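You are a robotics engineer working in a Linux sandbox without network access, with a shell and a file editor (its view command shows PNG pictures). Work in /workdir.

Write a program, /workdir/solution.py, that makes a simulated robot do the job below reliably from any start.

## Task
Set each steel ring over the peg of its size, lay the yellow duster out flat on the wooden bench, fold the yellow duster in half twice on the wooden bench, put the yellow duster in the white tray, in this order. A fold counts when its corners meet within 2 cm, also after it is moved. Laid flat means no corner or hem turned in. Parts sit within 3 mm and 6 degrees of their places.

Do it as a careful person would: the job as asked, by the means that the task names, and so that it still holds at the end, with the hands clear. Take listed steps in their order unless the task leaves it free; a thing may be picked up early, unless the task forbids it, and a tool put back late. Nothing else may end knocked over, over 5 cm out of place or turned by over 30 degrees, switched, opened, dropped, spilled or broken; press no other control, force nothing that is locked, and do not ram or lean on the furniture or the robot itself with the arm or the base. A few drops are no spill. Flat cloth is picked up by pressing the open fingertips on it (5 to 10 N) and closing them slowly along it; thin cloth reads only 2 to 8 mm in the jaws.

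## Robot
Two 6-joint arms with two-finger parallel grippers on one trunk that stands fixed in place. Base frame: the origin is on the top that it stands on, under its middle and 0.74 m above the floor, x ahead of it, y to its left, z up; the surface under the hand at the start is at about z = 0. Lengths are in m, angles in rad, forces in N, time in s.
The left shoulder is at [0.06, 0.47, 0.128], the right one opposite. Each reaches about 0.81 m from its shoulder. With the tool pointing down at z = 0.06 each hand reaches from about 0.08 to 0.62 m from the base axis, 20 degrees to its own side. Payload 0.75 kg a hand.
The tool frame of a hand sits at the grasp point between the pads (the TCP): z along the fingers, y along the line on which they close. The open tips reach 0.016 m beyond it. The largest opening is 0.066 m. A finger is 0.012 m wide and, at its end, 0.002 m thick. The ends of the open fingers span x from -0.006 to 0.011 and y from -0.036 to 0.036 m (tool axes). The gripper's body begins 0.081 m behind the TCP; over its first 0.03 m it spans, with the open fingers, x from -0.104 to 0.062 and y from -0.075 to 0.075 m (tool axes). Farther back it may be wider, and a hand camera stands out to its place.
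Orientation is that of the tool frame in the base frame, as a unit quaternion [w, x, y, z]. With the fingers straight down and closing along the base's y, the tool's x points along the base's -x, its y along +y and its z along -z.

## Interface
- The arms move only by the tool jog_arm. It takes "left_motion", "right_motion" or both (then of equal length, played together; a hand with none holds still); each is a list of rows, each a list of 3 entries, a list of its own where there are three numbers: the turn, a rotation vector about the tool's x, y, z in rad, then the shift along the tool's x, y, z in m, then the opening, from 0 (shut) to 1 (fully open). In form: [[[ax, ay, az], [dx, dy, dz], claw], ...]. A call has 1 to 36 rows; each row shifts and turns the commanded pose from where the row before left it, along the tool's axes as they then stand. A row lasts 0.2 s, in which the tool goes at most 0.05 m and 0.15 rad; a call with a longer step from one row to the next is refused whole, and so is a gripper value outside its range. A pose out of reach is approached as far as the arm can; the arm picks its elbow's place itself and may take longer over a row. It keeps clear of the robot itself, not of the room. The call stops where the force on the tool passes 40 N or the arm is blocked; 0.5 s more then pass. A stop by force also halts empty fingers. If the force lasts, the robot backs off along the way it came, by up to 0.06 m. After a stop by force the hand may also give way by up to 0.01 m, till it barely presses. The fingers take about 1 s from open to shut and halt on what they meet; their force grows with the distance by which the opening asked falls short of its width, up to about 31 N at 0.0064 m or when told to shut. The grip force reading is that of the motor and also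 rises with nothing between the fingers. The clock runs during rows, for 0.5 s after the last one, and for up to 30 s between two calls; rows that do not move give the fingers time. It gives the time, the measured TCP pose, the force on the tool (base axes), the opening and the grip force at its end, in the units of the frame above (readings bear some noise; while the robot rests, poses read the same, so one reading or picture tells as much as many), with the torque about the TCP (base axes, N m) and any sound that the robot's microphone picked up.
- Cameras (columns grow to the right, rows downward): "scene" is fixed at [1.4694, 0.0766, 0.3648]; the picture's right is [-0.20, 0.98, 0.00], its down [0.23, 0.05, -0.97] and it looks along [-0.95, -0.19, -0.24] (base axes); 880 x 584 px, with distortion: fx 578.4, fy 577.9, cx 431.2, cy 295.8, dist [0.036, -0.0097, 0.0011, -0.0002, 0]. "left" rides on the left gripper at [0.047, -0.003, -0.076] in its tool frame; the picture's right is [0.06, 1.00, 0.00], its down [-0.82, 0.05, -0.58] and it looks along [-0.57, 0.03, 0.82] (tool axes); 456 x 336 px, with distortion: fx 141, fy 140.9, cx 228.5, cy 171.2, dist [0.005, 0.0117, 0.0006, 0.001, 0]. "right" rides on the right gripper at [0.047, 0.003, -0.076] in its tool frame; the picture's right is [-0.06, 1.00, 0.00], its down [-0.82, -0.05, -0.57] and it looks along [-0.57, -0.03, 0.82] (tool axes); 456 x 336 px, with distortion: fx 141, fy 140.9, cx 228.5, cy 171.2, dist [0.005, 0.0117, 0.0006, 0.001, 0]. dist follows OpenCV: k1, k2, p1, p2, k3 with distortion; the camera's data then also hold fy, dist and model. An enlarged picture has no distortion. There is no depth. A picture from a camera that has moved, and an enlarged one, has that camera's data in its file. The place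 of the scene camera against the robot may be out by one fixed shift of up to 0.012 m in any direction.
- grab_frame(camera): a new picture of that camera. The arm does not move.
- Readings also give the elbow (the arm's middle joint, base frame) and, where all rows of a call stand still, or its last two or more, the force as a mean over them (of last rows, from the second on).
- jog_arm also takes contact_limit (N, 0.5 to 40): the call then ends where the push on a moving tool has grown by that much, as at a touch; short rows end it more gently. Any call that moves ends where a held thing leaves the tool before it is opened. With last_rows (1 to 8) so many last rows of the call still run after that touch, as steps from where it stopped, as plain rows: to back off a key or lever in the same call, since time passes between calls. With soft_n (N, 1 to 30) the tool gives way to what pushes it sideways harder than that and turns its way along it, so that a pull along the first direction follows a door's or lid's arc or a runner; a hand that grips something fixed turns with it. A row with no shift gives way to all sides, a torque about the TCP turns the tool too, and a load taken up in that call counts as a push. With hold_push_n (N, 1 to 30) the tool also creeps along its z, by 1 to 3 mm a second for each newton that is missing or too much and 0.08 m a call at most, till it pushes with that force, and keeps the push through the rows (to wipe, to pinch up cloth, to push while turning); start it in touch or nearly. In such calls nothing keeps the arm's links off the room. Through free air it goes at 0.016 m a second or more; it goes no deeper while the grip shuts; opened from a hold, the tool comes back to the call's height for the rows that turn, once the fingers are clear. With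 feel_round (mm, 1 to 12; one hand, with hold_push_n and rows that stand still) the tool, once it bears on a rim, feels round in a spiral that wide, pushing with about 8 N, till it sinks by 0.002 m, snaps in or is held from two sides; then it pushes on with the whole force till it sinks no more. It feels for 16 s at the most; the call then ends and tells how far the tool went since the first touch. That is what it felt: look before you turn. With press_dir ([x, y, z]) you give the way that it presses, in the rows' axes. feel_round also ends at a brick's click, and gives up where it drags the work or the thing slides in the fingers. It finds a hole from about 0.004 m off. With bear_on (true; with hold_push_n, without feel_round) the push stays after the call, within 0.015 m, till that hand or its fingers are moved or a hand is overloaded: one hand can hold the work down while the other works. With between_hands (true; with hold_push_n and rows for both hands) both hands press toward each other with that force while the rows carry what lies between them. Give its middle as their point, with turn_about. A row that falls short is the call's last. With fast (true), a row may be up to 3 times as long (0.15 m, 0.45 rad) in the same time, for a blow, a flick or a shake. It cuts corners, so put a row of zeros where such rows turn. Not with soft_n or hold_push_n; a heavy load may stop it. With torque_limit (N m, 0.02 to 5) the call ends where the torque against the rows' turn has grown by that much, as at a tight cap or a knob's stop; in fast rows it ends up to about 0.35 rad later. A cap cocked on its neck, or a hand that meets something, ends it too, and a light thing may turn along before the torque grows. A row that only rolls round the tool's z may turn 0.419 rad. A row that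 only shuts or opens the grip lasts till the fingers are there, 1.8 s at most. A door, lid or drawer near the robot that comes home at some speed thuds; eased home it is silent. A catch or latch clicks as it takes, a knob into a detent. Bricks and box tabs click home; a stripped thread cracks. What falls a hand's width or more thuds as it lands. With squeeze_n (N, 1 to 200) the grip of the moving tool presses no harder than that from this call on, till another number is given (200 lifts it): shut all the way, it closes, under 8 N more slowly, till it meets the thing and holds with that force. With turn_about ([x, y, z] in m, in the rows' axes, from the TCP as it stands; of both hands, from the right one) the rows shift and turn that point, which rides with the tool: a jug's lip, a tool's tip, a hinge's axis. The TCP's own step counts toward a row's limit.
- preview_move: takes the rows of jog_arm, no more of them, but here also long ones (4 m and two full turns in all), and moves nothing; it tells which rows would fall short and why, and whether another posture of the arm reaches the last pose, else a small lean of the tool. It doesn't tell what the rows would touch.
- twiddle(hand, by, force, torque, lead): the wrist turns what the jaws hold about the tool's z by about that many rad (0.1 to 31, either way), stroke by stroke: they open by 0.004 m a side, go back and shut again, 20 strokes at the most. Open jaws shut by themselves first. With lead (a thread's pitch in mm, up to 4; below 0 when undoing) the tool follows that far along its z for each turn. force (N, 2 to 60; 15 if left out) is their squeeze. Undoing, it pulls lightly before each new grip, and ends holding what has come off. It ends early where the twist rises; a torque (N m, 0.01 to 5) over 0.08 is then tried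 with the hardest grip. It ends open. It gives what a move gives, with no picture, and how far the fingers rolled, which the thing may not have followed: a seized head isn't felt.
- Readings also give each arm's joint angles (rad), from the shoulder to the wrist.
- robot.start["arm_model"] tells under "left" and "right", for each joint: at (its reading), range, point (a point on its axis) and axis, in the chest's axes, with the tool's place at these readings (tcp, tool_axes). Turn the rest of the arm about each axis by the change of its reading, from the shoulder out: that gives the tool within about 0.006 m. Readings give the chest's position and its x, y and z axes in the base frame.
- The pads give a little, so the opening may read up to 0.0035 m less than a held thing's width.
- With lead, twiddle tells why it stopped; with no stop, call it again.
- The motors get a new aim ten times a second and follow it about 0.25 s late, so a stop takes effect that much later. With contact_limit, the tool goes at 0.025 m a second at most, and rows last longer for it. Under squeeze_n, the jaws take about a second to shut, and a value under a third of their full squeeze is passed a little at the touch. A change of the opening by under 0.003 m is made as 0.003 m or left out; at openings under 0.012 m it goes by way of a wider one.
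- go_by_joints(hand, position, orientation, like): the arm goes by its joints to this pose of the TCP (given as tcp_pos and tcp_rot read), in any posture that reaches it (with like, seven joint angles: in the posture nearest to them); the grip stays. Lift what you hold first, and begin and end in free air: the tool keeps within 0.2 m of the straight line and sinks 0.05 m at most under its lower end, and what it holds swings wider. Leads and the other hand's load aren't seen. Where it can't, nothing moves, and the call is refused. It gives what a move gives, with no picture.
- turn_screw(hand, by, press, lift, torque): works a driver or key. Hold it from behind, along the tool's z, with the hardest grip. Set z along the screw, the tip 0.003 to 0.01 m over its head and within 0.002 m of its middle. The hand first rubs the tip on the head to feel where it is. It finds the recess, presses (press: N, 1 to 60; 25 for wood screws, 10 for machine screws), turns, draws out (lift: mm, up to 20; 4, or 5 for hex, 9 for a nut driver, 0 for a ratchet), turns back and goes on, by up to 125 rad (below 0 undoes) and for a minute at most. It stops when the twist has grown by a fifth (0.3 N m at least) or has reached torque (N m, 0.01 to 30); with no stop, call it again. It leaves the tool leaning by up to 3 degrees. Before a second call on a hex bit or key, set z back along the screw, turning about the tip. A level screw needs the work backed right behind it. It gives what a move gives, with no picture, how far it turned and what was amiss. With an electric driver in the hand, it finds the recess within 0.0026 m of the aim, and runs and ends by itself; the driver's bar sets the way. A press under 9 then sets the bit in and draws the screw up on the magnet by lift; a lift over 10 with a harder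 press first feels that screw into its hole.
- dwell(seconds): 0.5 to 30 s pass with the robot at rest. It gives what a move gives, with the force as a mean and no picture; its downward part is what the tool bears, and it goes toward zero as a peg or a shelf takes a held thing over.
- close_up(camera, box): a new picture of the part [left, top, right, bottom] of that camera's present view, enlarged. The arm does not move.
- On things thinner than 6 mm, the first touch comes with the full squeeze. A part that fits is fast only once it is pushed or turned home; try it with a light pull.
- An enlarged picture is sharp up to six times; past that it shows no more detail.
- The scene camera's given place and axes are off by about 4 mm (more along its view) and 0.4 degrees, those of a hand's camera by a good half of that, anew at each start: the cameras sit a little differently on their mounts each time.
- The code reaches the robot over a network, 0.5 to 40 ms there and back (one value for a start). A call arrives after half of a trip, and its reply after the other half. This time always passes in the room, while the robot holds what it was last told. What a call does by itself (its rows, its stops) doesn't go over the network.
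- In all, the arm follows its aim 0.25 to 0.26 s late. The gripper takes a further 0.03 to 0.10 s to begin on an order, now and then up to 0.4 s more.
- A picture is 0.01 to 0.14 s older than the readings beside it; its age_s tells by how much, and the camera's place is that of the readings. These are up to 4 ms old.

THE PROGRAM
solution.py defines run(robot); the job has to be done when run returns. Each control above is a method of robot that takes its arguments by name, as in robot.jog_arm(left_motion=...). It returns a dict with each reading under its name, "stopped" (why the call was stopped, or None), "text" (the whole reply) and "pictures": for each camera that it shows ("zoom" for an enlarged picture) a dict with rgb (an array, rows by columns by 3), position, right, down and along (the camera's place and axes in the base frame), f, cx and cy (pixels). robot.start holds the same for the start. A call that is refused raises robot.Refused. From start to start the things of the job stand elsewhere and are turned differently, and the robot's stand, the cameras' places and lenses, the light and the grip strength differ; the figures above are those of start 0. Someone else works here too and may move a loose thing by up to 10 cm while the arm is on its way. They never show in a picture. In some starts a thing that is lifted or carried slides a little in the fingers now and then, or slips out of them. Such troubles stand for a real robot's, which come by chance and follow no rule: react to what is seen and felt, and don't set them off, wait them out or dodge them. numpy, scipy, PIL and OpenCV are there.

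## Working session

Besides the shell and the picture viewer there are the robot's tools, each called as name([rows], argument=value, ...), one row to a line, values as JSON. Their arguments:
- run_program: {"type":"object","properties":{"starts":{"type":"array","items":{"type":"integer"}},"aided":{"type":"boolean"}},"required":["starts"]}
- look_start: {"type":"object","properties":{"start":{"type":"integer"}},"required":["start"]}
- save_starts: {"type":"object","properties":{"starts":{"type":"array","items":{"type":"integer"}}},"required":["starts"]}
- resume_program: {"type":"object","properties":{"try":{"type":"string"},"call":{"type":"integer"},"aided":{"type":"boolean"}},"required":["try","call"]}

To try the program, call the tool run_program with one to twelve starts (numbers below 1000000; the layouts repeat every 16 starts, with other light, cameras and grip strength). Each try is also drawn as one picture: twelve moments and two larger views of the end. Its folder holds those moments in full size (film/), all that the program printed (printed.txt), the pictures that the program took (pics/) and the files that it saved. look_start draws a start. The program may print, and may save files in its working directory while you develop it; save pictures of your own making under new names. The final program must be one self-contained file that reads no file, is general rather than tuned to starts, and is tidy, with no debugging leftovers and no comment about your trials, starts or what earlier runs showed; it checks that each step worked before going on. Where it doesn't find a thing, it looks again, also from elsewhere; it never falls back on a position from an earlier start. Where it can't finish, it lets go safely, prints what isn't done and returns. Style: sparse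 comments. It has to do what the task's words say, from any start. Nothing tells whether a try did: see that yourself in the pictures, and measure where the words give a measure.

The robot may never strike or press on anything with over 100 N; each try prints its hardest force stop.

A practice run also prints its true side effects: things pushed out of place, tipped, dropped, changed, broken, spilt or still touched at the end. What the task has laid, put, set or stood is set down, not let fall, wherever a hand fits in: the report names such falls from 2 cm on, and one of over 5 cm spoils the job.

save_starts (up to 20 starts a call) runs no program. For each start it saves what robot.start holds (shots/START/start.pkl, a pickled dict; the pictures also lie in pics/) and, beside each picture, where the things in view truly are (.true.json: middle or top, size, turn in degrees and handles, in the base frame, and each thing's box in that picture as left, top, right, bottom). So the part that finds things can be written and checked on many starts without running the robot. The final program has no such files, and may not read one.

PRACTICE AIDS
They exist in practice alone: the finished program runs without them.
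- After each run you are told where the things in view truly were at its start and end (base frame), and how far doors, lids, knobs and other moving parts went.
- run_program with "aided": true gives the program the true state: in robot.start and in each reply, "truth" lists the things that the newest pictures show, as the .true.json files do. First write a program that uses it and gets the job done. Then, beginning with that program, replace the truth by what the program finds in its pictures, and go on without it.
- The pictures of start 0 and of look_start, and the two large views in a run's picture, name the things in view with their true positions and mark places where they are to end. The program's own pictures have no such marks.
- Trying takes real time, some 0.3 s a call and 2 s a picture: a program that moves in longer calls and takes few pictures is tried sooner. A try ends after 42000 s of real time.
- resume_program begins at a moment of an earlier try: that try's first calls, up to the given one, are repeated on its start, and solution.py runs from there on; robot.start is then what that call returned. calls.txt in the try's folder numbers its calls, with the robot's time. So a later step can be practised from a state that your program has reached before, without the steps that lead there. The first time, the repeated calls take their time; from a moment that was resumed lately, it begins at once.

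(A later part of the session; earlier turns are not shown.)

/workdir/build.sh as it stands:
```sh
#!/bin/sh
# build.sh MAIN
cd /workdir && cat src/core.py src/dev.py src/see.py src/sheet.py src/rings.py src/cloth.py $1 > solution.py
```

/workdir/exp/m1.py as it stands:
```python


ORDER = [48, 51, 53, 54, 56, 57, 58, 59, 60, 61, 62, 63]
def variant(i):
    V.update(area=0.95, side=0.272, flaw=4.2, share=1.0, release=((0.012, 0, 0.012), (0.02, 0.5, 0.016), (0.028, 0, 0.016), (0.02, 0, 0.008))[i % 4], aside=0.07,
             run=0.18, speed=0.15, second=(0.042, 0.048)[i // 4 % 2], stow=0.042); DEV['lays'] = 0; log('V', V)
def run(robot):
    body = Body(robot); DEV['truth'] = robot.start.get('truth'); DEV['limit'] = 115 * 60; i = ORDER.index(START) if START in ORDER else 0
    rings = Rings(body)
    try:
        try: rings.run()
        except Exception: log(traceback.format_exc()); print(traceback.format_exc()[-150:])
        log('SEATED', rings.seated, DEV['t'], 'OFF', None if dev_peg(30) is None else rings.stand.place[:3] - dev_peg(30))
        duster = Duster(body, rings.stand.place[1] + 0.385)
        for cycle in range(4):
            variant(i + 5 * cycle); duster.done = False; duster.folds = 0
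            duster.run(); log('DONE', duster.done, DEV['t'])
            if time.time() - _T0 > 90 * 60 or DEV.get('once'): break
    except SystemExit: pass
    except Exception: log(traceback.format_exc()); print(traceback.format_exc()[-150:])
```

```bash
cd /workdir; cat src/sheet.py; cat src/rings.py; cat exp/off.py exp/util.py exp/sub.py
```

```text
SIDE = 0.289
TRAY = 0.11
RIM = 0.022
BLUR = 1.3


def angle_between(a, b):
    """The turn about z that takes a to b, from 0 to a full turn."""
    return np.arctan2(np.cross(a, b)[..., 2], (a * b).sum(-1)) % (2 * np.pi)


def swept(outline):
    return np.cross(outline, np.roll(outline, -1, 0))[:, 2].sum() / 2


def colours(view, centre, half):
    """Places round a point with their yellowness, warmth and light as against the bench's wood."""
    places, logs, valid = view.plan(centre, half)
    hue, red = yellowness(logs), logs[..., 0] - logs[..., 1]
    wood = valid & (red > 0.08) & (abs(hue) < 0.22)
    measures = np.stack([hue, logs[..., 0] - logs[..., 2], logs.mean(2)])
    usual = np.median(measures[:, wood], 1) if wood.sum() > 200 else np.array([0.0, 0.6, 4.8])
    shown = view.inside(view.project(places))
    yellow = shown & (hue - usual[0] > 0.18) & (red > -0.08) & (logs.max(2) > np.where(valid, 3.9, 4.5))
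    plain = shown & (measures[1] - usual[1] > -0.15) & (measures[2] - usual[2] > -0.35)
    return (places, valid | yellow | plain, yellow, *(measures - usual[:, None, None]))


class Corner:
    """A place on the duster's outline: its tip, the two edges that leave it, and how unlike a bare corner it is."""

    def __init__(self, tip, edges, flaw=0.0):
        self.tip, self.edges, self.flaw = at(tip, 0.0), np.array(edges), flaw
        self.inward = unit(self.edges.sum(0))

    def beside(self, way, distance):
        """The place that far along the edge which runs most nearly that way."""
        along = self.edges[(self.edges @ way).argmax()]
        inward = unit(self.inward - along * (self.inward @ along))
        return Corner(self.tip + along * distance, [inward, inward], self.flaw) if distance else self


class Sheet:
    """The duster as one picture shows it from above."""

    def __init__(self, view, centre, half, z=0.002):
        self.places, valid, yellow, hue, warmth, light = colours(view, at(centre, z), half)
        self.cloth = cv2.morphologyEx(yellow.astype(np.uint8), cv2.MORPH_OPEN, np.ones((3, 3)))
        contours = cv2.findContours(self.cloth, cv2.RETR_EXTERNAL, cv2.CHAIN_APPROX_NONE)[0]
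        contour = max(contours, key=cv2.contourArea, default=None)
        if contour is None or cv2.contourArea(contour) * GRID ** 2 < 0.0008:
            raise Trouble("the duster is not to be seen")
        points = gaussian_filter1d(self.places[contour[::-1, 0, 1], contour[::-1, 0, 0]] * [1, 1, 0], 1, axis=0, mode="wrap")
        points = np.r_[points, points[:1]]
        run = np.r_[0, np.cumsum(norm(np.diff(points, axis=0)))]
        outline = np.stack([np.interp(np.arange(0, run[-1], 0.001), run, column) for column in points.T], 1)
        outline = outline[::int(np.sign(swept(outline)))]
        inward = np.cross(UP, unit(np.roll(outline, -4, 0) - np.roll(outline, 4, 0)))
        self.outline = outline + inward * (BLUR * view.pixel(centre) - GRID / 2)
        self.area = swept(self.outline) / SIDE ** 2
        self.middle = (outline.min(0) + outline.max(0)) / 2
        self.hidden = cv2.dilate(np.pad(~valid[1:-1, 1:-1], 1, constant_values=True).astype(np.uint8), np.ones((7, 7)))
        self.whole = self.value(self.hidden, self.outline).mean() < 0.02
        self.foreign = valid & ((hue < -0.3) | (warmth < -0.33)) & ~yellow
        smooth = cv2.GaussianBlur(light, (0, 0), 1.0)
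        self.rough = np.hypot(*np.gradient(smooth)) * cv2.erode(self.cloth, np.ones((7, 7)))
        fine, coarse = (angle_between(*(np.roll(self.outline, way * span, 0) - self.outline for way in (-1, 1))) for span in (20, 40))
        sharp = -1.5 * fine - coarse
        found = (sharp == maximum_filter(sharp, 51, mode="wrap")) & ((fine < 2.25) | (coarse < 2.35))
        self.corners = [self.corner(index) for index in np.flatnonzero(found & (self.value(self.hidden, self.outline) == 0))]

    def value(self, image, points):
        cells = np.clip(np.round((points - self.places[0, 0]) / GRID).astype(int), 0, len(image) - 1)
        return image[cells[..., 0], cells[..., 1]]

    def corner(self, index):
        tip = self.outline[index]
        sides = [self.outline[(index + way * np.arange(6, 36)) % len(self.outline)] for way in (1, -1)]
        edges = np.array([unit(side[-10:].mean(0) - side[:10].mean(0)) for side in sides])
        crook = max(np.ptp(np.cross(side, edge)[:, 2]) for side, edge in zip(sides, edges))
        meeting = np.linalg.lstsq(np.cross(UP, edges)[:, :2], [np.cross(UP, edge) @ side.mean(0) for side, edge in zip(sides, edges)], rcond=0.1)[0]
        blunt = norm(meeting - tip[:2])
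        corner = Corner(meeting if blunt < 0.005 else tip, edges)
        inside = tip + np.mgrid[0.004:0.03:0.002, 0.004:0.03:0.002].T @ edges
        outside = tip - 0.011 * corner.inward + np.r_[0.004 * ROUND, 0.009 * ROUND]
        corner.parts = np.array([abs(angle_between(*edges) - np.pi / 2) / 0.3, crook / 0.004, min(2.0, max(0.0, blunt - 0.003) / 0.004),
                                 min(3.0, np.percentile(self.value(self.rough, inside), 95) / 0.03),
                                 4 * min(1.0, 4 * self.value(self.foreign, outside).mean()), 6 * self.value(self.cloth, outside).mean()])
        corner.flaw = corner.parts.sum()
        return corner

    def deepest(self):
        """The place farthest inside the outline."""
        return at(self.places.reshape(-1, 3)[cv2.distanceTransform(self.cloth, cv2.DIST_L2, 5).argmax()], 0.0)

    def near(self, point, reach):
        """The best corner within reach of the point, if there is one."""
        close = [corner for corner in self.corners if norm(corner.tip - point) < reach]
        return min(close, key=lambda corner: corner.flaw + 4 * norm(corner.tip - point) / reach, default=None)

    def frame(self):
        """The corners of the rectangle round it: near right, far right, far left, near left."""
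        box = np.c_[cv2.boxPoints(cv2.minAreaRect(self.outline[:, :2].astype(np.float32))), np.zeros(4)]
        box = box[np.argsort([heading(point - box.mean(0)) for point in box])]
        return [Corner(box[i], unit(box[[i - 3, i - 1]] - box[i]), 9.0) for i in range(4)]

    def four(self):
        """Its own corners in the frame's order, with the frame's edges."""
        found = [self.near(corner.tip, 0.035) or corner for corner in self.frame()]
        return [Corner(own.tip, corner.edges, own.flaw) for own, corner in zip(found, self.frame())]


def sides(corners):
    """Lengths of the right, far, left and near side."""
    tips = np.array([corner.tip for corner in corners])
    return norm(np.roll(tips, -1, 0) - tips)


def find_tray(view, centre, half):
    """[x, y, z, yaw] of the white square with the tray's size that stands out best from the wood."""
    places, valid, yellow, hue, warmth, light = colours(view, at(centre, RIM), half)
    white = (valid & (warmth < -0.28) & (light > -0.15))[::3, ::3].astype(np.float32)
    wood = (valid & ~yellow & (warmth > -0.2))[::3, ::3].astype(np.float32)
    offsets = np.mgrid[-42:43, -42:43].transpose(1, 2, 0) * 3 * GRID
    trials = []
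    for yaw in np.radians(np.arange(-45, 45, 5)):
        out = abs(offsets @ turn(yaw * UP)[:2, :2]).max(-1) - TRAY
        inner, outer = (out < 0) & (out > -0.03), (out > 0.003) & (out < 0.018)
        score = sum(cv2.filter2D(image, -1, (mask / mask.sum()).astype(np.float32), borderType=cv2.BORDER_CONSTANT)
                    for image, mask in ((white - wood, inner), (0.5 * wood - white, outer)))
        trials.append((score.max(), yaw, places[::3, ::3].reshape(-1, 3)[score.argmax()]))
    score, yaw, place = max(trials, key=lambda trial: trial[0])
    log('   tray', round(float(score), 2), place, round(np.degrees(yaw)))  # dev
    return np.r_[at(place, 0.0), yaw] if score > 0.75 else None


GRASP = np.array([0.0, 0.0, 0.010])
RED = -0.22
TURNED = 2.45
SEARCH = (("right", (0.53, -0.26), 1.3), ("right", (0.3, -0.15), 0.3), ("right", (0.57, -0.17), None),
          ("right", (0.4, -0.03), None), ("left", (0.52, -0.1), -1.4), ("left", (0.3, 0.0), -0.6),
          ("left", (0.62, 0.04), None), ("right", (0.69, -0.13), TURNED), ("right", (0.71, -0.25), TURNED),
          ("right", (0.68, -0.03), TURNED), ("right", (0.2, -0.1), None), ("right", (0.55, -0.42), -0.9),
          ("left", (0.4, 0.22), None))


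class Held:
    """A ring in the jaws: its middle in tool axes, and the tool's tilt that makes it level."""

    def __init__(self, hand, ring):
        pose = hand.now
        rot = axes_of(pose)
        axis = ring.axis @ rot
        self.bore = ring.bore
        self.middle = (ring.middle - pose[:3]) @ rot
        self.tilt = np.arctan2(-axis[0], -axis[2])


class Rings:
    """Finds the rings and sets each over its peg."""

    def __init__(self, body):
        self.body = body
        self.survey = Survey(body.hands)
        self.stand = None
        self.loose = {}
        self.seated = set()
        self.leans = dict.fromkeys(BORES, 0.0)
        self.tried = {bore: [] for bore in BORES}

    def missing(self):
        return [bore for bore in BORES if bore not in self.seated]

    def run(self):
        for count in range(24):
            if not self.missing():
                return
            try:
                if self.stand is None or not self.loose:
                    self.search(*((1, 0.012) if count else (6, 0.05)))
                self.fetch(min(self.loose, key=self.effort))
            except Trouble as trouble:
                pass  # PRINT
                log('TROUBLE', trouble)  # dev

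    def effort(self, bore):
        return norm(self.loose[bore].place[:3] - self.body.right.shoulder) + 0.1 * len(self.tried[bore])

    @contextmanager
    def watching(self, hand, point, distance, yaw=None):
        """Holds the camera over a point. Turned round, the hand sees a far one from above, between its fingers."""
        body, bearing = self.body, hand.bearing(point)
        if yaw != TURNED:
            body.alone(hand, hand.pose(point, yaw, spot=eye(distance, 0.24 - distance / 4)), 0.8 * distance - 0.05, grip=JAW, hold=1)
            yield
            return
        way = [hand.pose(at(hand.shoulder + 0.46 * level(bearing), 0.2), bearing + swing) for swing in (0.0, TURNED)]
        pose = hand.pose(point, bearing + TURNED, spot=eye(0.25, 0.9), spare=0.02, loose=True)
        body.alone(hand, way[0], 0.2, grip=JAW)
        body.move({hand: [way[1], pose]}, hold=2)
        try:
            yield
        finally:
            body.move({hand: way[::-1]})

    def search(self, least, slack):
        """Looks over the bench until the stand and a ring are known."""
        for count, (side, place, yaw) in enumerate(SEARCH):
            if count >= least and self.stand and self.loose:
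                return
            hand, centre = getattr(self.body, side), at(place, 0.0)
            with self.watching(hand, centre, 0.35, yaw):
                DEV['tag'] = 'survey'  # dev
                view = self.body.picture(hand, centre, 1.4)
                for top in self.spots(view, centre, 0.3)[:8]:
                    DEV['tag'] = 'spot'  # dev
                    close = self.body.picture(hand, top, min(6.0, 24 * norm(top - view.pos)))
                    self.note(close, fit_ring(close, top, 0.005, self.missing()), slack)
            self.survey.solve()
            view.locate()
            self.see_stand(view, centre, slack)
            self.survey.solve()
            dev_marks(self)  # dev
        if self.stand is None or not self.loose:
            raise Trouble("the stand or the rings are not to be seen")

    def spots(self, view, centre, half):
        """Tops of what may be rings, apart from those that are done."""
        tops = []
        for top in spot_rings(view, centre, half):
            raised = view.ground(view.project(top), SEAT + THICK)
            pegs = [bore for bore in BORES if self.stand and norm(raised - peg_top(self.stand.place, bore)) < 0.016]
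            if not self.seated.intersection(pegs) and view.clear(top + 0.014 * ROUND).all():
                tops.append(raised if pegs else top)
        return tops

    def see_stand(self, view, centre, slack):
        fits = {bore: fit_peg(view, top, bore, 0.004) for bore, top in spot_pegs(view, centre, 0.3).items()}
        tops = {bore: top for bore, (top, score) in fits.items() if score > 0.5}
        log('   pegs', {b: round(float(s), 2) for b, (t, s) in fits.items()})  # dev
        if len(tops) < 4:
            return
        first, last = max(tops), min(tops)
        yaw = heading(tops[last] - tops[first])
        place = np.r_[tops[first] - PEG_PLACE[first] * level(yaw), yaw]
        off = 0.0 if self.stand is None else norm((place - self.stand.place)[:2])
        stretch = norm(tops[last] - tops[first]) / (PEG_PLACE[last] - PEG_PLACE[first])
        if len(tops) < 6 and (abs(stretch - 1) > 0.04 or 0.025 < off < 0.07):
            return
        if self.stand is None or off > 1.5 * slack:
            self.stand = Mark(place, PEG_TOP, 0.0003)
        for bore, top in tops.items():
            self.survey.add(view, self.stand, top, PEG_PLACE[bore])

    def note(self, view, ring, slack):
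        """Keeps a sighting of a ring; False if it is a poor one or the ring is on its peg."""
        log('   ring', ring.bore, ring.top, round(np.degrees(ring.tilt)), round(ring.score, 2))  # dev
        if ring.score < 0.62 or view.clear(ring.top + ROUND * OUTER[ring.bore] / 2).mean() < 0.9:
            return False
        if self.stand and self.sits(view, ring):
            self.seated.add(ring.bore)
            self.loose.pop(ring.bore, None)
            return False
        mark = self.loose.get(ring.bore)
        if mark is None or norm(mark.place[:3] - ring.top) > slack:
            rivals = [bore for bore, other in self.loose.items() if norm(other.place[:3] - ring.top) < 0.025]
            if (mark or rivals) and norm(ring.top - view.pos) > 0.42:
                return False
            self.loose = {bore: other for bore, other in self.loose.items() if bore not in rivals}
            mark = self.loose[ring.bore] = Mark(np.r_[ring.top, 0.0], THICK + BOARD / 2, 0.006)
        self.survey.add(view, mark, ring.top, ranged=True)
        self.leans[ring.bore] = ring.axis @ level(view.hand.bearing(ring.top))
        return True

    def sits(self, view, ring, peg=None, leeway=0.004):
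        peg = peg_top(self.stand.place, ring.bore) if peg is None else peg
        off = norm((view.ground(view.project(ring.top), SEAT + THICK) - peg)[:2])
        return off < leeway and ring.tilt < 0.15 and ring.top[2] < SEAT + THICK + 0.011

    def fetch(self, bore):
        body, top = self.body, self.loose[bore].place[:3]

        def lean(hand):
            try:
                return hand.pose(top, spot=GRASP, spare=0.003)[4]
            except Trouble:
                return np.pi

        hand = body.right if lean(body.right) <= max(0.7, lean(body.left)) else body.left
        view, ring = self.inspect(hand, bore)
        held = self.grasp(hand, view, ring)
        try:
            if hand is body.right and self.seat(hand, held):
                return
        except Trouble:
            self.stage(hand, held)
            raise
        self.stage(hand, held)

    def inspect(self, hand, bore):
        """A last close look at a ring, which follows it if it has been moved."""
        mark = self.loose.pop(bore)
        top = mark.place[:3]
        for _ in range(3):
            turned = norm((top - hand.shoulder)[:2]) > 0.66 and self.leans[bore] > (0.2 if self.tried[bore] else 0.35)
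            with self.watching(hand, top, 0.17, TURNED if turned else None):
                DEV['tag'] = f'ring{bore}'  # dev
                view = self.body.picture(hand, top, 5.0 if turned else 3.0)
                ring = fit_ring(view, top, 0.009, self.missing())
                found = ring.score > 0.62 and abs(ring.top[2] - top[2]) < 0.012
                wide = None if found else self.body.picture(hand, top, 1.2)
            if found:
                if ring.bore == bore:
                    self.loose[bore] = mark
                if not self.note(view, ring, 0.007):
                    raise Trouble("that ring needs no moving")
                mark = self.loose.pop(ring.bore)
                self.survey.solve()
                rest = THICK + self.ground_under(view, ring, mark.place[2])
                rests = ring.tilt < 0.1 and abs(mark.place[2] - rest) < 0.011
                if rests:
                    mark.height, mark.leeway = rest, 0.0005
                    self.survey.solve()
                view.locate()
                return view, Ring(mark.place[:3], ring.lean * (not rests), ring.bore, ring.score)
            spots = [spot for spot in self.spots(wide, top, 0.15)
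                     if all(norm(spot - other.place[:3]) > 0.025 for other in self.loose.values())]
            if not spots:
                break
            top = min(spots, key=lambda spot: norm(spot - top))
        raise Trouble(f"the {bore} mm ring is not where it was")

    @staticmethod
    def ground_under(view, ring, z):
        """Height of what a level ring lies on, told by the colour round it."""
        around = ring.top - THICK * UP + ROUND * (OUTER[ring.bore] / 2 + 0.008)
        red = (yellowness(view.sample(view.logs, view.project(around))) < RED).mean()
        return BOARD * (red > 0.55 or (red > 0.15 and z > THICK + BOARD / 2))

    def clutter(self, view, centre, half, boards):
        """Places round a point, and which of them something stands on."""
        places, logs, valid = view.plan(centre, half)
        hue = yellowness(logs)
        taken = valid & ((hue > 0.35) | (boards & (hue < RED)))
        for bore, mark in self.loose.items():
            taken |= norm((places - mark.place[:3])[..., :2]) < OUTER[bore] / 2 + 0.003
        if self.stand and centre[2] < SEAT:
            along = (places - self.stand.place[:3]) @ turn(self.stand.place[3] * UP)
            taken |= (abs(along[..., 0] - 0.12) < 0.162) & (abs(along[..., 1]) < 0.035 - 0.05 * along[..., 0])
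        return places, taken

    def grasp(self, hand, view, ring):
        body = self.body
        radius = OUTER[ring.bore] / 2
        opening = min(JAW, 2 * radius + 0.02)
        places, taken = self.clutter(view, at(ring.middle, max(0.0, ring.middle[2] - THICK / 2)), 0.06, ring.middle[2] < 0.013)
        wanted = body.right.pose(peg_top(self.stand.place, ring.bore) + 0.03 * UP, spot=GRASP)[4]
        choices = []
        for swing in np.radians(np.arange(-90, 91, 10)):
            yaw = hand.bearing(ring.middle) + swing
            ahead, aside = ring.axis @ level(yaw), ring.axis @ level(yaw + np.pi / 2)
            tilt = np.clip(wanted - np.arcsin(ahead), -0.45, 0.6)
            try:
                pose = hand.pose(ring.middle + (0.002 + 0.003 * ring.tilt) * UP, yaw, tilt, GRASP, 0.006)
            except Trouble:
                continue
            local = abs((places - ring.middle) @ turn(yaw * UP))
            fingers = (local[..., 0] < 0.011) & (local[..., 1] > radius) & (local[..., 1] < opening / 2 + 0.007)
            cost = 6 * taken[fingers].mean() + 0.25 * swing ** 2 + 3 * abs(aside) + 3 * abs(pose[4] - tilt)
            cost += sum(np.cos(yaw - tried) ** 6 for tried in self.tried[ring.bore][-3:])
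            choices.append((cost + 20 * max(0.0, abs(pose[4]) - 0.85), pose))
        if not choices:
            raise Trouble(f"the {ring.bore} mm ring is out of reach")
        pose = min(choices, key=lambda choice: choice[0])[1]
        dev_grasp(hand, ring, pose)  # dev
        body.ease({hand: moved(pose, (0.016 + radius * np.sin(ring.tilt) / 2) * UP)}, 0.0025, grip=opening)
        for push in range(3):
            if hand.now[2] < pose[2] + 0.002 or (push and hand.force[2] > 9):
                break
            body.shift(hand, (pose[2] - hand.now[2]) * UP, speed=0.06)
        if hand.now[2] < pose[2] + 0.006 + 0.008 * ring.tilt:
            body.move({hand: hand.aim}, grip=0.0)
            if -0.004 < hand.width - 2 * radius < 0.0013:
                held = Held(hand, ring)
                body.rise(hand, hand.now[2] + 0.02)
                return held
            body.move({hand: hand.aim}, grip=opening)
        body.rise(hand, pose[2] + 0.035)
        self.tried[ring.bore].append(pose[3])
        self.loose[ring.bore] = Mark(np.r_[ring.top, 0.0], ring.top[2], 0.006)
        raise Trouble(f"the {ring.bore} mm ring was not gripped well")

    @staticmethod
    def check_grip(hand, held):
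        if hand.width < OUTER[held.bore] - 0.008:
            raise Trouble(f"the {held.bore} mm ring slipped out")

    def stage(self, hand, held):
        """Sets a held ring down on free bench, where the right hand can take it squarely."""
        body, centre = self.body, np.array([0.26, -0.04, 0.0])
        if hand.width < 0.015:
            return
        tilt = np.clip(held.tilt, -0.4, 0.85)
        body.alone(hand, hand.pose(at(centre, 0.05) + 0.07 * level(hand.bearing(centre)), tilt=tilt, spot=held.middle), 0.1)
        self.check_grip(hand, held)
        DEV['tag'] = 'stage'  # dev
        view = body.picture(hand, centre, 1.0)
        places, taken = self.clutter(view, centre, 0.12, True)
        for top in spot_rings(view, centre, 0.14):
            taken |= norm(places - top) < 0.03
        room = np.minimum(cv2.distanceTransform((~taken).astype(np.uint8), cv2.DIST_L2, 5) * GRID, 0.06)
        spot = places[np.unravel_index((room - 0.3 * norm(places - centre)).argmax(), room.shape)]
        lowest = THICK / 2 + OUTER[held.bore] / 2 * abs(np.sin(tilt - held.tilt))
        pose = hand.pose(at(spot, lowest + 0.008), tilt=tilt, spot=held.middle, spare=0.003)
        body.move({hand: moved(pose, 0.05 * UP)})
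        body.ease({hand: pose}, 0.006)
        body.shift(hand, -0.007 * UP)
        body.move({hand: hand.aim}, grip=OUTER[held.bore] + 0.016)
        body.rise(hand, hand.now[2] + 0.03)
        self.loose[held.bore] = Mark(np.r_[at(spot, THICK), 0.0], THICK, 0.006)

    def sight(self, hand, held):
        """Measures the peg and the held ring in one picture."""
        top = peg_top(self.stand.place, held.bore)
        self.body.travel({hand: hand.pose(top, tilt=held.tilt, spot=eye(0.14, -0.02))}, 0.1, hold=1)
        self.check_grip(hand, held)
        rot = axes_of(hand.now)
        guess = hand.now[:3] + rot @ held.middle + THICK / 2 * UP
        DEV['tag'] = f'peg{held.bore}'  # dev
        view = self.body.picture(hand, 0.35 * top + 0.65 * guess, 2.2)
        peg, score = fit_peg(view, top, held.bore, 0.008)
        log('   peg', (peg - top) * 1000, round(score, 2))  # dev
        if score < 0.45:
            self.stand, stand = None, self.stand
            self.see_stand(self.body.picture(hand, top, 1.0), top, 0.0)
            raise Trouble(f"the {held.bore} mm peg is not where it was")
        if norm(peg - top) > 0.004:
            self.stand = Mark(self.stand.place + np.r_[peg - top, 0.0], PEG_TOP, 0.0003)
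        self.survey.add(view, self.stand, peg, PEG_PLACE[held.bore])
        self.survey.solve()
        pixel = view.project(peg)
        view.locate()
        ring = fit_ring(view, guess, 0.009, [held.bore], 0.004, known=True)
        peg = view.ground(pixel, PEG_TOP)
        dev_held(hand, held, ring, peg)  # dev
        if ring.score < 0.3:
            raise Trouble(f"the {held.bore} mm ring is not to be seen in the jaws")
        return peg, Held(hand, ring)

    def seat(self, hand, held):
        """Brings a held ring down over its peg. False if it has to be gripped anew."""
        body = self.body
        for dither in (0.0, -0.0012, 0.0012):
            top = peg_top(self.stand.place, held.bore)
            if not -0.3 < held.tilt < 0.6 or hand.pose(top + 0.025 * UP, None, held.tilt, held.middle, 0.003)[4] > held.tilt + 0.05:
                return False
            peg, seen = self.sight(hand, held)
            held.middle = seen.middle
            held.tilt += (seen.tilt - held.tilt) * (1.0 if abs(seen.tilt - held.tilt) > 0.05 else 0.7)
            over = peg + (THICK / 2 + 0.004) * UP + dither * level(hand.bearing(peg))
            goal = hand.pose(over, None, held.tilt, held.middle, 0.003)
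            if goal[4] > held.tilt + 0.05 or held.tilt > 0.7:
                return False
            body.ease({hand: goal}, 0.0009)
            self.check_grip(hand, held)
            dev_over(self, hand, held, peg)  # dev
            for step in (0.008, 0.006, 0.005, 0.004, 0.004):
                body.shift(hand, -step * UP)
                sunk = goal[2] - hand.now[2]
                log('   sunk', (hand.now - goal) * 1000)  # dev
                if sunk > 0.0155 or hand.force[2] > 11:
                    break
            if sunk > 0.0125:
                body.move({hand: hand.aim}, grip=OUTER[held.bore] + 0.012)
                self.confirm(hand, held.bore, peg)
                return True
            body.rise(hand, goal[2] + 0.012)
        return False

    def confirm(self, hand, bore, peg):
        top = at(peg, SEAT + THICK)
        self.body.move({hand: [moved(hand.aim, 0.045 * UP), hand.pose(top, tilt=0.2, spot=eye(0.16, 0.25))]}, hold=1)
        DEV['tag'] = f'placed{bore}'  # dev
        view = self.body.picture(hand, top, 3.0)
        ring = fit_ring(view, top, 0.012, [bore], known=True)
        dev_placed(view, ring, peg)  # dev
        if ring.score > 0.35 and self.sits(view, ring, peg):
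            self.seated.add(bore)
        else:
            self.loose[bore] = Mark(np.r_[ring.top, 0.0], ring.top[2], 0.006)
"""offline helpers: exec(open('/workdir/exp/off.py').read())"""
import sys,time,os,pickle,json; sys.path.insert(0,'/workdir/exp')
from util import *
def log(*a): pass
exec(open('/workdir/src/core.py').read()+open('/workdir/src/see.py').read()+open('/workdir/src/sheet.py').read())
NM={'eight':8,'twelve':12,'sixteen':16,'twenty':20,'twenty-four':24,'thirty':30}
def truth(e): return {NM[t['name'].split()[0]]:t for t in e['truth'] or [] if 'setting ring' in t['name']}
def thing(e,name): return ([t for t in e['truth'] or [] if name in t['name']]+[None])[0]
def hands(s):
    st=pickle.load(open(f'/workdir/shots/{s%16}/start.pkl','rb')); return {k:Hand(k,st) for k in ('left','right')}
def view(e,H):
    h=H[e['cam']]; h.read(e['read'])
    if 'errors' in e: h.errors=e['errors']
    return View(pic(e),h)
def dot(im,v,p,c=(0,255,0),r=3):
    for u in v.project(np.atleast_2d(p)): cv2.circle(im,(int(u[0]),int(u[1])),r,c,-1)
def drawn(v,s,scale=1):
    im=cv2.resize(v.rgb,None,fx=scale,fy=scale)
    cv2.polylines(im,[(v.project(s.outline)*scale).astype(np.int32)],True,(255,0,255),1)
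    for c in s.corners:
        u=(v.project(c.tip)*scale).astype(int); w=(v.project(c.tip+c.inward*.02)*scale).astype(int); cv2.line(im,tuple(map(int,u)),tuple(map(int,w)),(0,0,255),2); cv2.putText(im,f'{c.flaw:.1f}',tuple(map(int,u)),0,.6,(0,0,0),2)
    return im
def middle_of(v): return v.ground(np.array(v.rgb.shape[1::-1])/2.,0.)
np.set_printoptions(precision=4,suppress=True,linewidth=200)
import pickle, cv2, numpy as np, sys, glob, os
from PIL import Image, ImageDraw
def load(run):
    if not run.startswith('/'): run='/workdir/runs/'+run
    L=[]
    with open(run+'/log.pkl','rb') as f:
        while True:
            try: e=pickle.load(f)
            except Exception: break
            L.append(e)
    return L
def pic(e):
    return dict(e['pic'],rgb=cv2.imdecode(np.frombuffer(e['png'],np.uint8),1))
def grid(items,out='/tmp/a.png',cols=6,w=300,aspect=0.7):
    if os.path.exists(out): os.remove(out)
    h=int(w*aspect); m=Image.new('RGB',(w*cols,h*((len(items)+cols-1)//cols)))
    for k,it in enumerate(items):
        if it is None: continue
        rgb,t=it; i=Image.fromarray(rgb); s=min(w/i.width,h/i.height); i=i.resize((int(i.width*s),int(i.height*s)),Image.LANCZOS); ImageDraw.Draw(i).text((3,3),t,fill=(0,255,0)); m.paste(i,(k%cols*w,k//cols*h))
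    m.save(out)
if __name__=='__main__':
    # util.py cols w tagregex runs...
    import re
    cols,w,rx=int(sys.argv[1]),int(sys.argv[2]),sys.argv[3]; items=[]
    for r in sys.argv[4:]:
        r=os.path.basename(r.rstrip('/'))
        row=[(pic(e)['rgb'],f"{r.split('start')[-1]}:{e['n']} {e['tag']}") for e in load(r) if re.search(rx,e['tag']+'#'+str(e['n'])+'#'+e['cam'])]
        items+=row+([None]*(-len(row)%cols) if len(row)>cols//2 else [])
    grid(items,cols=cols,w=w)
def sub(path, old, new, n=1):
    s=open(path).read(); assert s.count(old)==n,(path,old,s.count(old)); open(path,'w').write(s.replace(old,new))
def between(path, a, b, new):
    s=open(path).read(); i=s.index(a); j=s.index(b,i) if b else len(s); open(path,'w').write(s[:i]+new+s[j:])
C,S,H,R,K,D=[f'/workdir/src/{n}.py' for n in ('core','see','sheet','rings','cloth','dev')]
```

```bash
cd /workdir; ./build.sh exp/m1.py; time python3 exp/mock.py 5 10 9 6 2>&1 | tail -20; nproc; free -g
```

```text
5 time 291 calls 297 pics 107 cpu 18 rings 6 cloth state 7
10 time 274 calls 282 pics 104 cpu 17 rings 6 cloth state 7
9 time 296 calls 292 pics 101 cpu 18 rings 6 cloth state 7
6 time 290 calls 296 pics 105 cpu 18 rings 6 cloth state 7
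2
               total        used        free      shared  buff/cache   available
Mem:               3           0           3           0           0           3
Swap:              0           0           0
real	1m12.549s
user	1m9.586s
sys	0m1.873s
```

```bash
cd /workdir; for s in 51 57 56 62; do echo "== $s"; grep -n -i -E "stopped|force stop|blocked" runs/022_start$s/log.txt | cut -c1-330 | head -8; done
```

```text
== 51
469:  [2043s t=323.8 #268] L [0.226, 0.267, 0.014, -0.874, -0.02, -0.009] e [5.4, -5.5, 7.8][2, 30, 7] F [-0.8, 0.7, 1.1] w 23.1 stopped in row 6 (left hand): the held thing left the tool; the commanded pose is now the measured one
504:  [2498s t=366.4 #292] L [0.22, 0.238, 0.056, -1.571, -0.0, -0.0] e [9.3, 62.4, -5.1][37, 136, -27] F [2.5, -3.1, -1.0] w 2.5 left hand out of reach, approached as far as the arm can: row 4 (row 4: the arm would meet the other arm; short by 0.008 m and 0.017 rad) stopped in row 4 (right hand): the force on the tool passed it
835:  [5404s t=712.2 #538] L [0.24, 0.328, 0.066, -0.809, 0.004, -0.045] e [-0.6, 7.9, -12.2][3, -29, -3] F [0.7, -0.3, 0.1] w 0.0 stopped in row 3 (left hand): the held thing left the tool; the commanded pose is now the measured one
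== 57
362:  [781s t=205.5 #191] L [0.652, 0.049, -0.026, -0.654, 0.704, 0.037] e [-17.5, -8.2, 121.1][34, -41, -61] F [-4.8, 3.9, -1.0] w 65.9 stopped in row 7 (left hand): the arm was blocked; the commanded pose is now the measured one
391:  [866s t=231.2 #209] L [0.636, 0.002, -0.079, 1.942, -0.743, -0.398] e [0.3, 0.4, 190.2][-3, 0, -1] F [2.4, -2.2, 1.3] w 65.9 left hand out of reach, approached as far as the arm can: row 6 (row 6: joint 2, 4 at its end (1 is at the shoulder); short by 0.013 m and 0.0 rad) stopped in row 7 (left hand): the arm was blocked; 
411:  [913s t=246.4 #221] L [0.627, 0.011, -0.063, 1.815, -0.607, -0.449] e [-4.7, 1.9, 145.8][14, 40, 39] F [-1.6, 0.7, -3.4] w 65.9 stopped in row 7 (left hand): the arm was blocked; the commanded pose is now the measured one
419:  [944s t=257.4 #227] L [0.3, 0.33, 0.23, -0.528, -0.0, 0.0] e [191.8, -110.5, 62.3][33, 66, -22] F [-5.3, 3.8, -6.8] w 65.9 R [0.52, -0.296, 0.268, 1.3, 0.12, 0.0] e [-0.8, 1.8, -1.1][-7, -4, 8] F [-3.0, -1.5, -2.6] w 65.9 stopped in row 24 (left hand): the arm was blocked; the commanded pose is now the measured one
628:  [1987s t=417.2 #376] L [0.215, 0.285, 0.015, -0.025, -0.0, -0.077] e [1.1, 29.1, 0.2][8, -8, 27] F [-2.8, 8.6, 14.1] w 20.5 stopped in row 5 (left hand): the force on the tool passed its limit at 51 N (the readings are from after the stop); the commanded pose is now the measured one
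906:  [3953s t=666.8 #569] L [0.215, 0.184, 0.017, -0.094, 0.001, -0.16] e [2.7, 26.9, -1.8][13, -16, 37] F [-1.0, 2.0, 0.7] w 10.4 stopped in row 7 (left hand): the force on the tool passed its limit at 46 N (the readings are from after the stop); the commanded pose is now the measured one
934:  [4026s t=687.7 #589] L [0.236, 0.189, 0.016, -0.09, -0.001, -0.14] e [2.9, 34.7, -0.2][19, -18, 36] F [-0.4, -0.8, 4.6] w 28.1 stopped in row 5 (left hand): the force on the tool passed its limit at 46 N (the readings are from after the stop); the commanded pose is now the measured one
== 56
243:  [496s t=127.0 #120] R [0.685, -0.175, 0.012, 0.455, 0.484, -0.017] e [5.4, -0.3, 14.9][37, 5, -41] F [8.5, 4.7, -4.1] w 46.7 stopped in row 3 (right hand): the force on the tool passed its limit at 40 N (the readings are from after the stop); the commanded pose is now the measured one
== 62
1148:  [6304s t=873.8 #721] L [0.222, 0.236, 0.056, -1.571, -0.0, -0.0] e [21.3, 35.1, -3.5][107, -32, -7] F [3.2, -0.2, 0.3] w 2.7 stopped in row 4 (left hand): the force on the tool passed its limit at 40 N (the readings are from after the stop) (hand on the other arm); the commanded pose is now the measured one
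```

```bash
cd /workdir; for s in 48 51 53 54 56 57 58 59 60 61 62 63; do echo "== $s"; grep -E "^(V |SEATED|DONE|DUSTER (sheet|down))" runs/022_start$s/log.txt | grep -v "DUSTER sheet open 0\.[1-8]" | cut -c1-10 | tr '\n' ' ' | cut -c1-100; echo; done | head -5; grep -E "^(V |SEATED|DONE|SHEET|DUSTER|TIP|PINCH|DOWN|TROUBLE)" runs/022_start60/log.txt | cut -c1-220 | tail -75
```

```text
== 48
SEATED {8, V {'area': DUSTER dow DUSTER dow DUSTER she DUSTER dow DUSTER dow DUSTER dow DUSTER dow D

== 51
SEATED {8, V {'area': DUSTER dow DUSTER dow DUSTER dow DUSTER she DUSTER dow DUSTER dow DUSTER dow D
DUSTER sheet open 0.28 top 0.04 own [[566, 403, 10], [518, 392, 5], [526, 418, 17], [550, 410, 6]] sides [49 30 28 18] diag [43 37]
DONE True 503.6
V {'area': 0.95, 'side': 0.272, 'flaw': 4.2, 'share': 1.0, 'release': (0.02, 0.5, 0.016), 'run': 0.18, 'speed': 0.15, 'aside': 0.07, 'stow': 0.042, 'second': 0.048}
SHEET t=505 folds 0 area 0.288 True box [172. 156.] sides [148. 143. 141. 149.] flaws [5.7, 7.8, 10.9, 7.8] all [(506, 267, 5.7), (654, 259, 7.8), (686, 377, 10.1), (670, 401, 10.9), (529, 414, 7.8)]
DUSTER sheet open 0.28 top 0.04 own [[566, 403, 10], [518, 392, 5], [526, 418, 17], [550, 410, 6]] sides [49 30 28 18] diag [43 37]
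PINCH middle left 55 off [1.9 0.5 4.7] F 8.8 w 4.2 OK
SHEET t=545 folds 0 area 0.195 True box [136. 186.] sides [140. 186. 138. 138.] flaws [2.6, 9.0, 9.0, 7.1] all [(221, 133, 3.9), (279, 157, 4.2), (249, 322, 5.0), (200, 319, 7.1), (190, 291, 11.9), (143, 194, 2.6)]
DUSTER sheet open 0.2 top 0.048 own [[254, 290, 12], [247, 140, 2], [260, 315, 13], [259, 301, 2]] sides [150 176  18  16] diag [ 26 161]
TIP take first left [144. 194.] moved [4. 3.] in 3 flaw 3.1 [0.6 0.8 0.2 1.4 0.  0. ]
PINCH first left 36 off [ 1.4 -0.5  0. ] F 7.0 w 2.5 OK
TROUBLE the duster is not to be seen
SHEET t=574 folds 0 area 0.178 True box [124. 154.] sides [126. 129.  99. 146.] flaws [2.8, 2.4, 9.0, 5.4] all [(229, 147, 2.8), (341, 206, 2.4), (200, 290, 5.4)]
DUSTER sheet open 0.19 top 0.055 own [[260, 259, 2], [324, 184, 1], [260, 197, 1], [241, 217, 9]] sides [99 65 29 47] diag [62 90]
TIP take first left [201. 290.] moved [-4. -2.] in -39 flaw 7.3 [2.2 1.2 0.  3.  0.9 0. ]
PINCH first left 36 off [1.7 0.1 1. ] F 8.0 w 2.2 OK
TROUBLE the duster is not to be seen
SHEET t=606 folds 0 area 0.205 True box [158. 154.] sides [157. 135. 133. 154.] flaws [9.0, 1.6, 3.3, 9.0] all [(208, 195, 6.0), (301, 163, 1.6), (340, 292, 3.3), (284, 331, 2.8), (189, 287, 4.9), (174, 255, 5.9)]
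DUSTER sheet open 0.21 top 0.071 own [[248, 212, 1], [345, 272, 1], [295, 205, 1], [234, 197, 12]] sides [114  84  62  23] diag [ 48 134]
PINCH middle left 55 off [1.5 1.2 1.9] F 10.3 w 3.1 OK
SHEET t=636 folds 0 area 0.196 True box [146. 152.] sides [146. 147. 150. 144.] flaws [9.0, 9.0, 3.3, 2.8] all [(205, 168, 2.7), (249, 179, 5.2), (291, 221, 4.8), (283, 325, 3.3), (134, 307, 2.8)]
DUSTER sheet open 0.2 top 0.05 own [[292, 219, 1], [250, 237, 1], [224, 185, 1], [262, 258, 2]] sides [46 58 82 49] diag [76 24]
TIP take first left [283. 326.] moved [ 2. -0.] in -136 flaw 3.1 [0.3 0.4 0.  2.4 0.  0. ]
PINCH first left 36 off [-0.7  1.6  0.4] F 9.1 w 2.2 OK
DUSTER trail open 0.42 top 0.052 own [[254, 277, 15], [239, 288, 19], [187, 115, 6], [282, 118, 9]] sides [ 19 181  95 162] diag [176 176]
TIP take trail right [293. 119.] moved [-15.  -6.] in 97 flaw 3.7 [1.2 1.2 0.3 0.9 0.  0. ]
PINCH trail right 33 off [0.7 0.2 2.4] F 6.8 w 2.0 OK
DUSTER hang trail open 0.27 top 0.32 own [[532, 112, 274], [517, 121, 288], [496, -29, 138], [529, -47, 311]] sides [ 22 213 177 163] diag [199 170]
DUSTER apex open 0.32 top 0.041 own [[219, 108, 11], [177, 133, 41], [236, -38, 1], [180, -47, 32]] sides [ 57 185  65 161] diag [147 180]
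TROUBLE no second corner shows
SHEET t=691 folds 0 area 0.310 True box [123. 297.] sides [119. 297.  93. 289.] flaws [2.9, 9.0, 9.0, 5.7] all [(156, -48, 2.9), (246, -33, 7.8), (272, 19, 5.9), (274, 123, 5.7), (178, 239, 5.7)]
DUSTER sheet open 0.32 top 0.04 own [[219, 109, 9], [176, 133, 40], [236, -38, 1], [195, -53, 2]] sides [ 58 185  44 164] diag [148 191]
TIP take first left [178. 240.] moved [12.  3.] in -112 flaw 5.6 [1.  1.6 0.  3.  0.  0. ]
PINCH first left 36 off [-0.9 -0.5 -0.8] F 8.1 w 2.0 OK
DUSTER trail open 0.26 top 0.066 own [[205, 296, 1], [261, 294, 1], [309, 103, 6], [259, 97, 3]] sides [ 56 197  50 206] diag [219 197]
TIP take trail right [313. 109.] moved [ 0. -1.] in 132 flaw 4.9 [1.  1.2 0.  2.7 0.  0. ]
PINCH trail right 33 off [-0.2 -0.3  2.2] F 8.1 w 1.7 OK
DUSTER hang trail open 0.17 top 0.327 own [[512, 281, 245], [543, 160, 192], [513, -62, 304], [508, 80, 68]] sides [136 250 275 268] diag [348 152]
DUSTER apex open 0.58 top 0.04 own [[187, 292, 1], [257, 165, 1], [166, -66, 40], [356, 92, 1]] sides [145 251 250 262] diag [361 123]
TIP take apex left [375. 114.] moved [0. 1.] in -160 flaw 3.6 [2.6 0.5 0.  0.5 0.  0. ]
PINCH apex left 33 off [ 0.2  0.5 -1.8] F 7.2 w 2.2 OK
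DUSTER hang apex open 0.11 top 0.359 own [[537, 228, 81], [557, -43, 93], [543, -61, 324], [567, 199, 344]] sides [272 232 262 266] diag [378 349]
DOWN apex left [-0.1  0.3  2.6] [1.4 0.6 2.4] w 2.2
DOWN apex right [-0.6 -6.1 -3.2] [ 0.   0.6 -2.6] w 1.4
DUSTER down apex open 0.89 top 0.034 own [[406, 239, 17], [409, -39, 7], [177, -62, 32], [159, 190, 30]] sides [278 234 253 252] diag [379 340]
SHEET t=771 folds 0 area 0.968 True box [299. 295.] sides [297. 289. 296. 295.] flaws [5.8, 9.0, 2.4, 9.0] all [(135, -64, 5.8), (413, 239, 2.4), (127, 191, 6.4)]
DUSTER sheet open 0.94 top 0.022 own [[406, 239, 18], [409, -39, 7], [137, -55, 22], [149, 197, 18]] sides [278 273 252 260] diag [399 351]
TIP take first left [413. 239.] moved [-0.  1.] in -134 flaw 2.7 [0.7 0.6 0.4 1.  0.  0. ]
PINCH first left 45 off [ 1.4  1.  -1.3] F 8.0 w 1.7 OK
DUSTER trail open 0.42 top 0.062 own [[209, 419, 43], [319, 216, 1], [255, 40, 1], [202, 188, 1]] sides [235 187 157 235] diag [384 120]
TIP take trail right [257.  40.] moved [ 1. -1.] in 96 flaw 2.5 [0.2 1.  0.4 0.9 0.  0. ]
PINCH trail right 33 off [-0.3 -1.1  0.7] F 7.9 w 2.2 OK
DUSTER hang trail open 0.2 top 0.291 own [[466, 290, 236], [502, 92, 176], [495, -80, 269], [493, 81, 88]] sides [210 196 242 258] diag [373  89]
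DUSTER apex open 0.61 top 0.04 own [[152, 299, 1], [265, 96, 6], [181, -84, 29], [321, 104, 1]] sides [232 200 236 258] diag [385  57]
TROUBLE no second corner shows
SHEET t=832 folds 0 area 0.578 False box [204. 353.] sides [177. 353. 204. 357.] flaws [4.4, 9.0, 9.0, 9.0] all [(177, -92, 4.4)]
DUSTER sheet open 0.58 top 0.047 own [[152, 299, 1], [266, 97, 4], [182, -68, 41], [321, 104, 1]] sides [232 189 225 258] diag [370  56]
TIP take first left [178. -92.] moved [-7. 16.] in 71 flaw 5.1 [0.3 1.2 0.7 2.9 0.  0. ]
PINCH first left 36 off [ 0.6 -0.7 -2.8] F 8.5 w 2.8 OK
DUSTER trail open 0.37 top 0.05 own [[304, 85, 1], [264, 246, 15], [246, 373, 42], [260, 164, 23]] sides [166 131 210  93] diag [297  82]
TIP take trail right [307.  86.] moved [-0.  0.] in 109 flaw 0.9 [0.1 0.2 0.  0.6 0.  0. ]
PINCH trail right 33 off [0.8 1.6 1.9] F 9.0 w 1.4 OK
DUSTER hang trail open 0.22 top 0.304 own [[518, -58, 295], [501, 123, 163], [521, 226, 301], [464, 79, 88]] sides [225 173 265 254] diag [284  94]
DUSTER apex open 0.36 top 0.039 own [[173, -66, 26], [255, 114, 17], [114, 214, 1], [272, 76, 1]] sides [198 174 210 175] diag [287  45]
TROUBLE no second corner shows
SHEET t=890 folds 0 area 0.380 True box [152. 331.] sides [152. 331. 152. 331.] flaws [9.0, 9.0, 9.0, 9.0] all [(114, 198, 4.0), (196, -72, 4.2), (296, 20, 2.9), (144, 253, 5.6)]
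DUSTER sheet open 0.39 top 0.041 own [[191, -57, 33], [255, 115, 18], [114, 214, 1], [272, 76, 1]] sides [184 173 210 159] diag [284  46]
PINCH middle left 55 off [ 1.2  0.5 -1.1] F 8.9 w 7.6 OK
SHEET t=927 folds 0 area 0.181 True box [136. 149.] sides [121. 149. 126. 133.] flaws [4.0, 9.0, 4.9, 4.7] all [(163, 184, 4.0), (217, 155, 4.1), (318, 274, 4.9), (198, 312, 4.7)]
DUSTER sheet open 0.2 top 0.058 own [[208, 169, 17], [180, 170, 1], [241, 207, 5], [316, 244, 12]] sides [ 32  71  84 132] diag [ 52 155]
TIP take first left [163. 184.] moved [-1. -1.] in 21 flaw 4.4 [0.6 0.8 0.  3.  0.  0. ]
PINCH first left 36 off [ 1.8  0.  -1.7] F 9.8 w 1.7 OK
DUSTER trail open 0.33 top 0.06 own [[268, 162, 2], [243, 366, 46], [234, 211, 5], [348, 148, 1]] sides [210 161 130  81] diag [ 60 246]
TIP take trail right [358. 121.] moved [ 1. -2.] in 114 flaw 5.5 [1.1 1.3 0.1 3.  0.  0. ]
PINCH trail right 33 off [2.6 4.5 3.1] F 7.3 w 2.0 OK
DUSTER hang trail open 0.2 top 0.331 own [[467, 52, 148], [531, 214, 318], [497, 152, 121], [538, -51, 284]] sides [243 209 264 185] diag [108 267]
```

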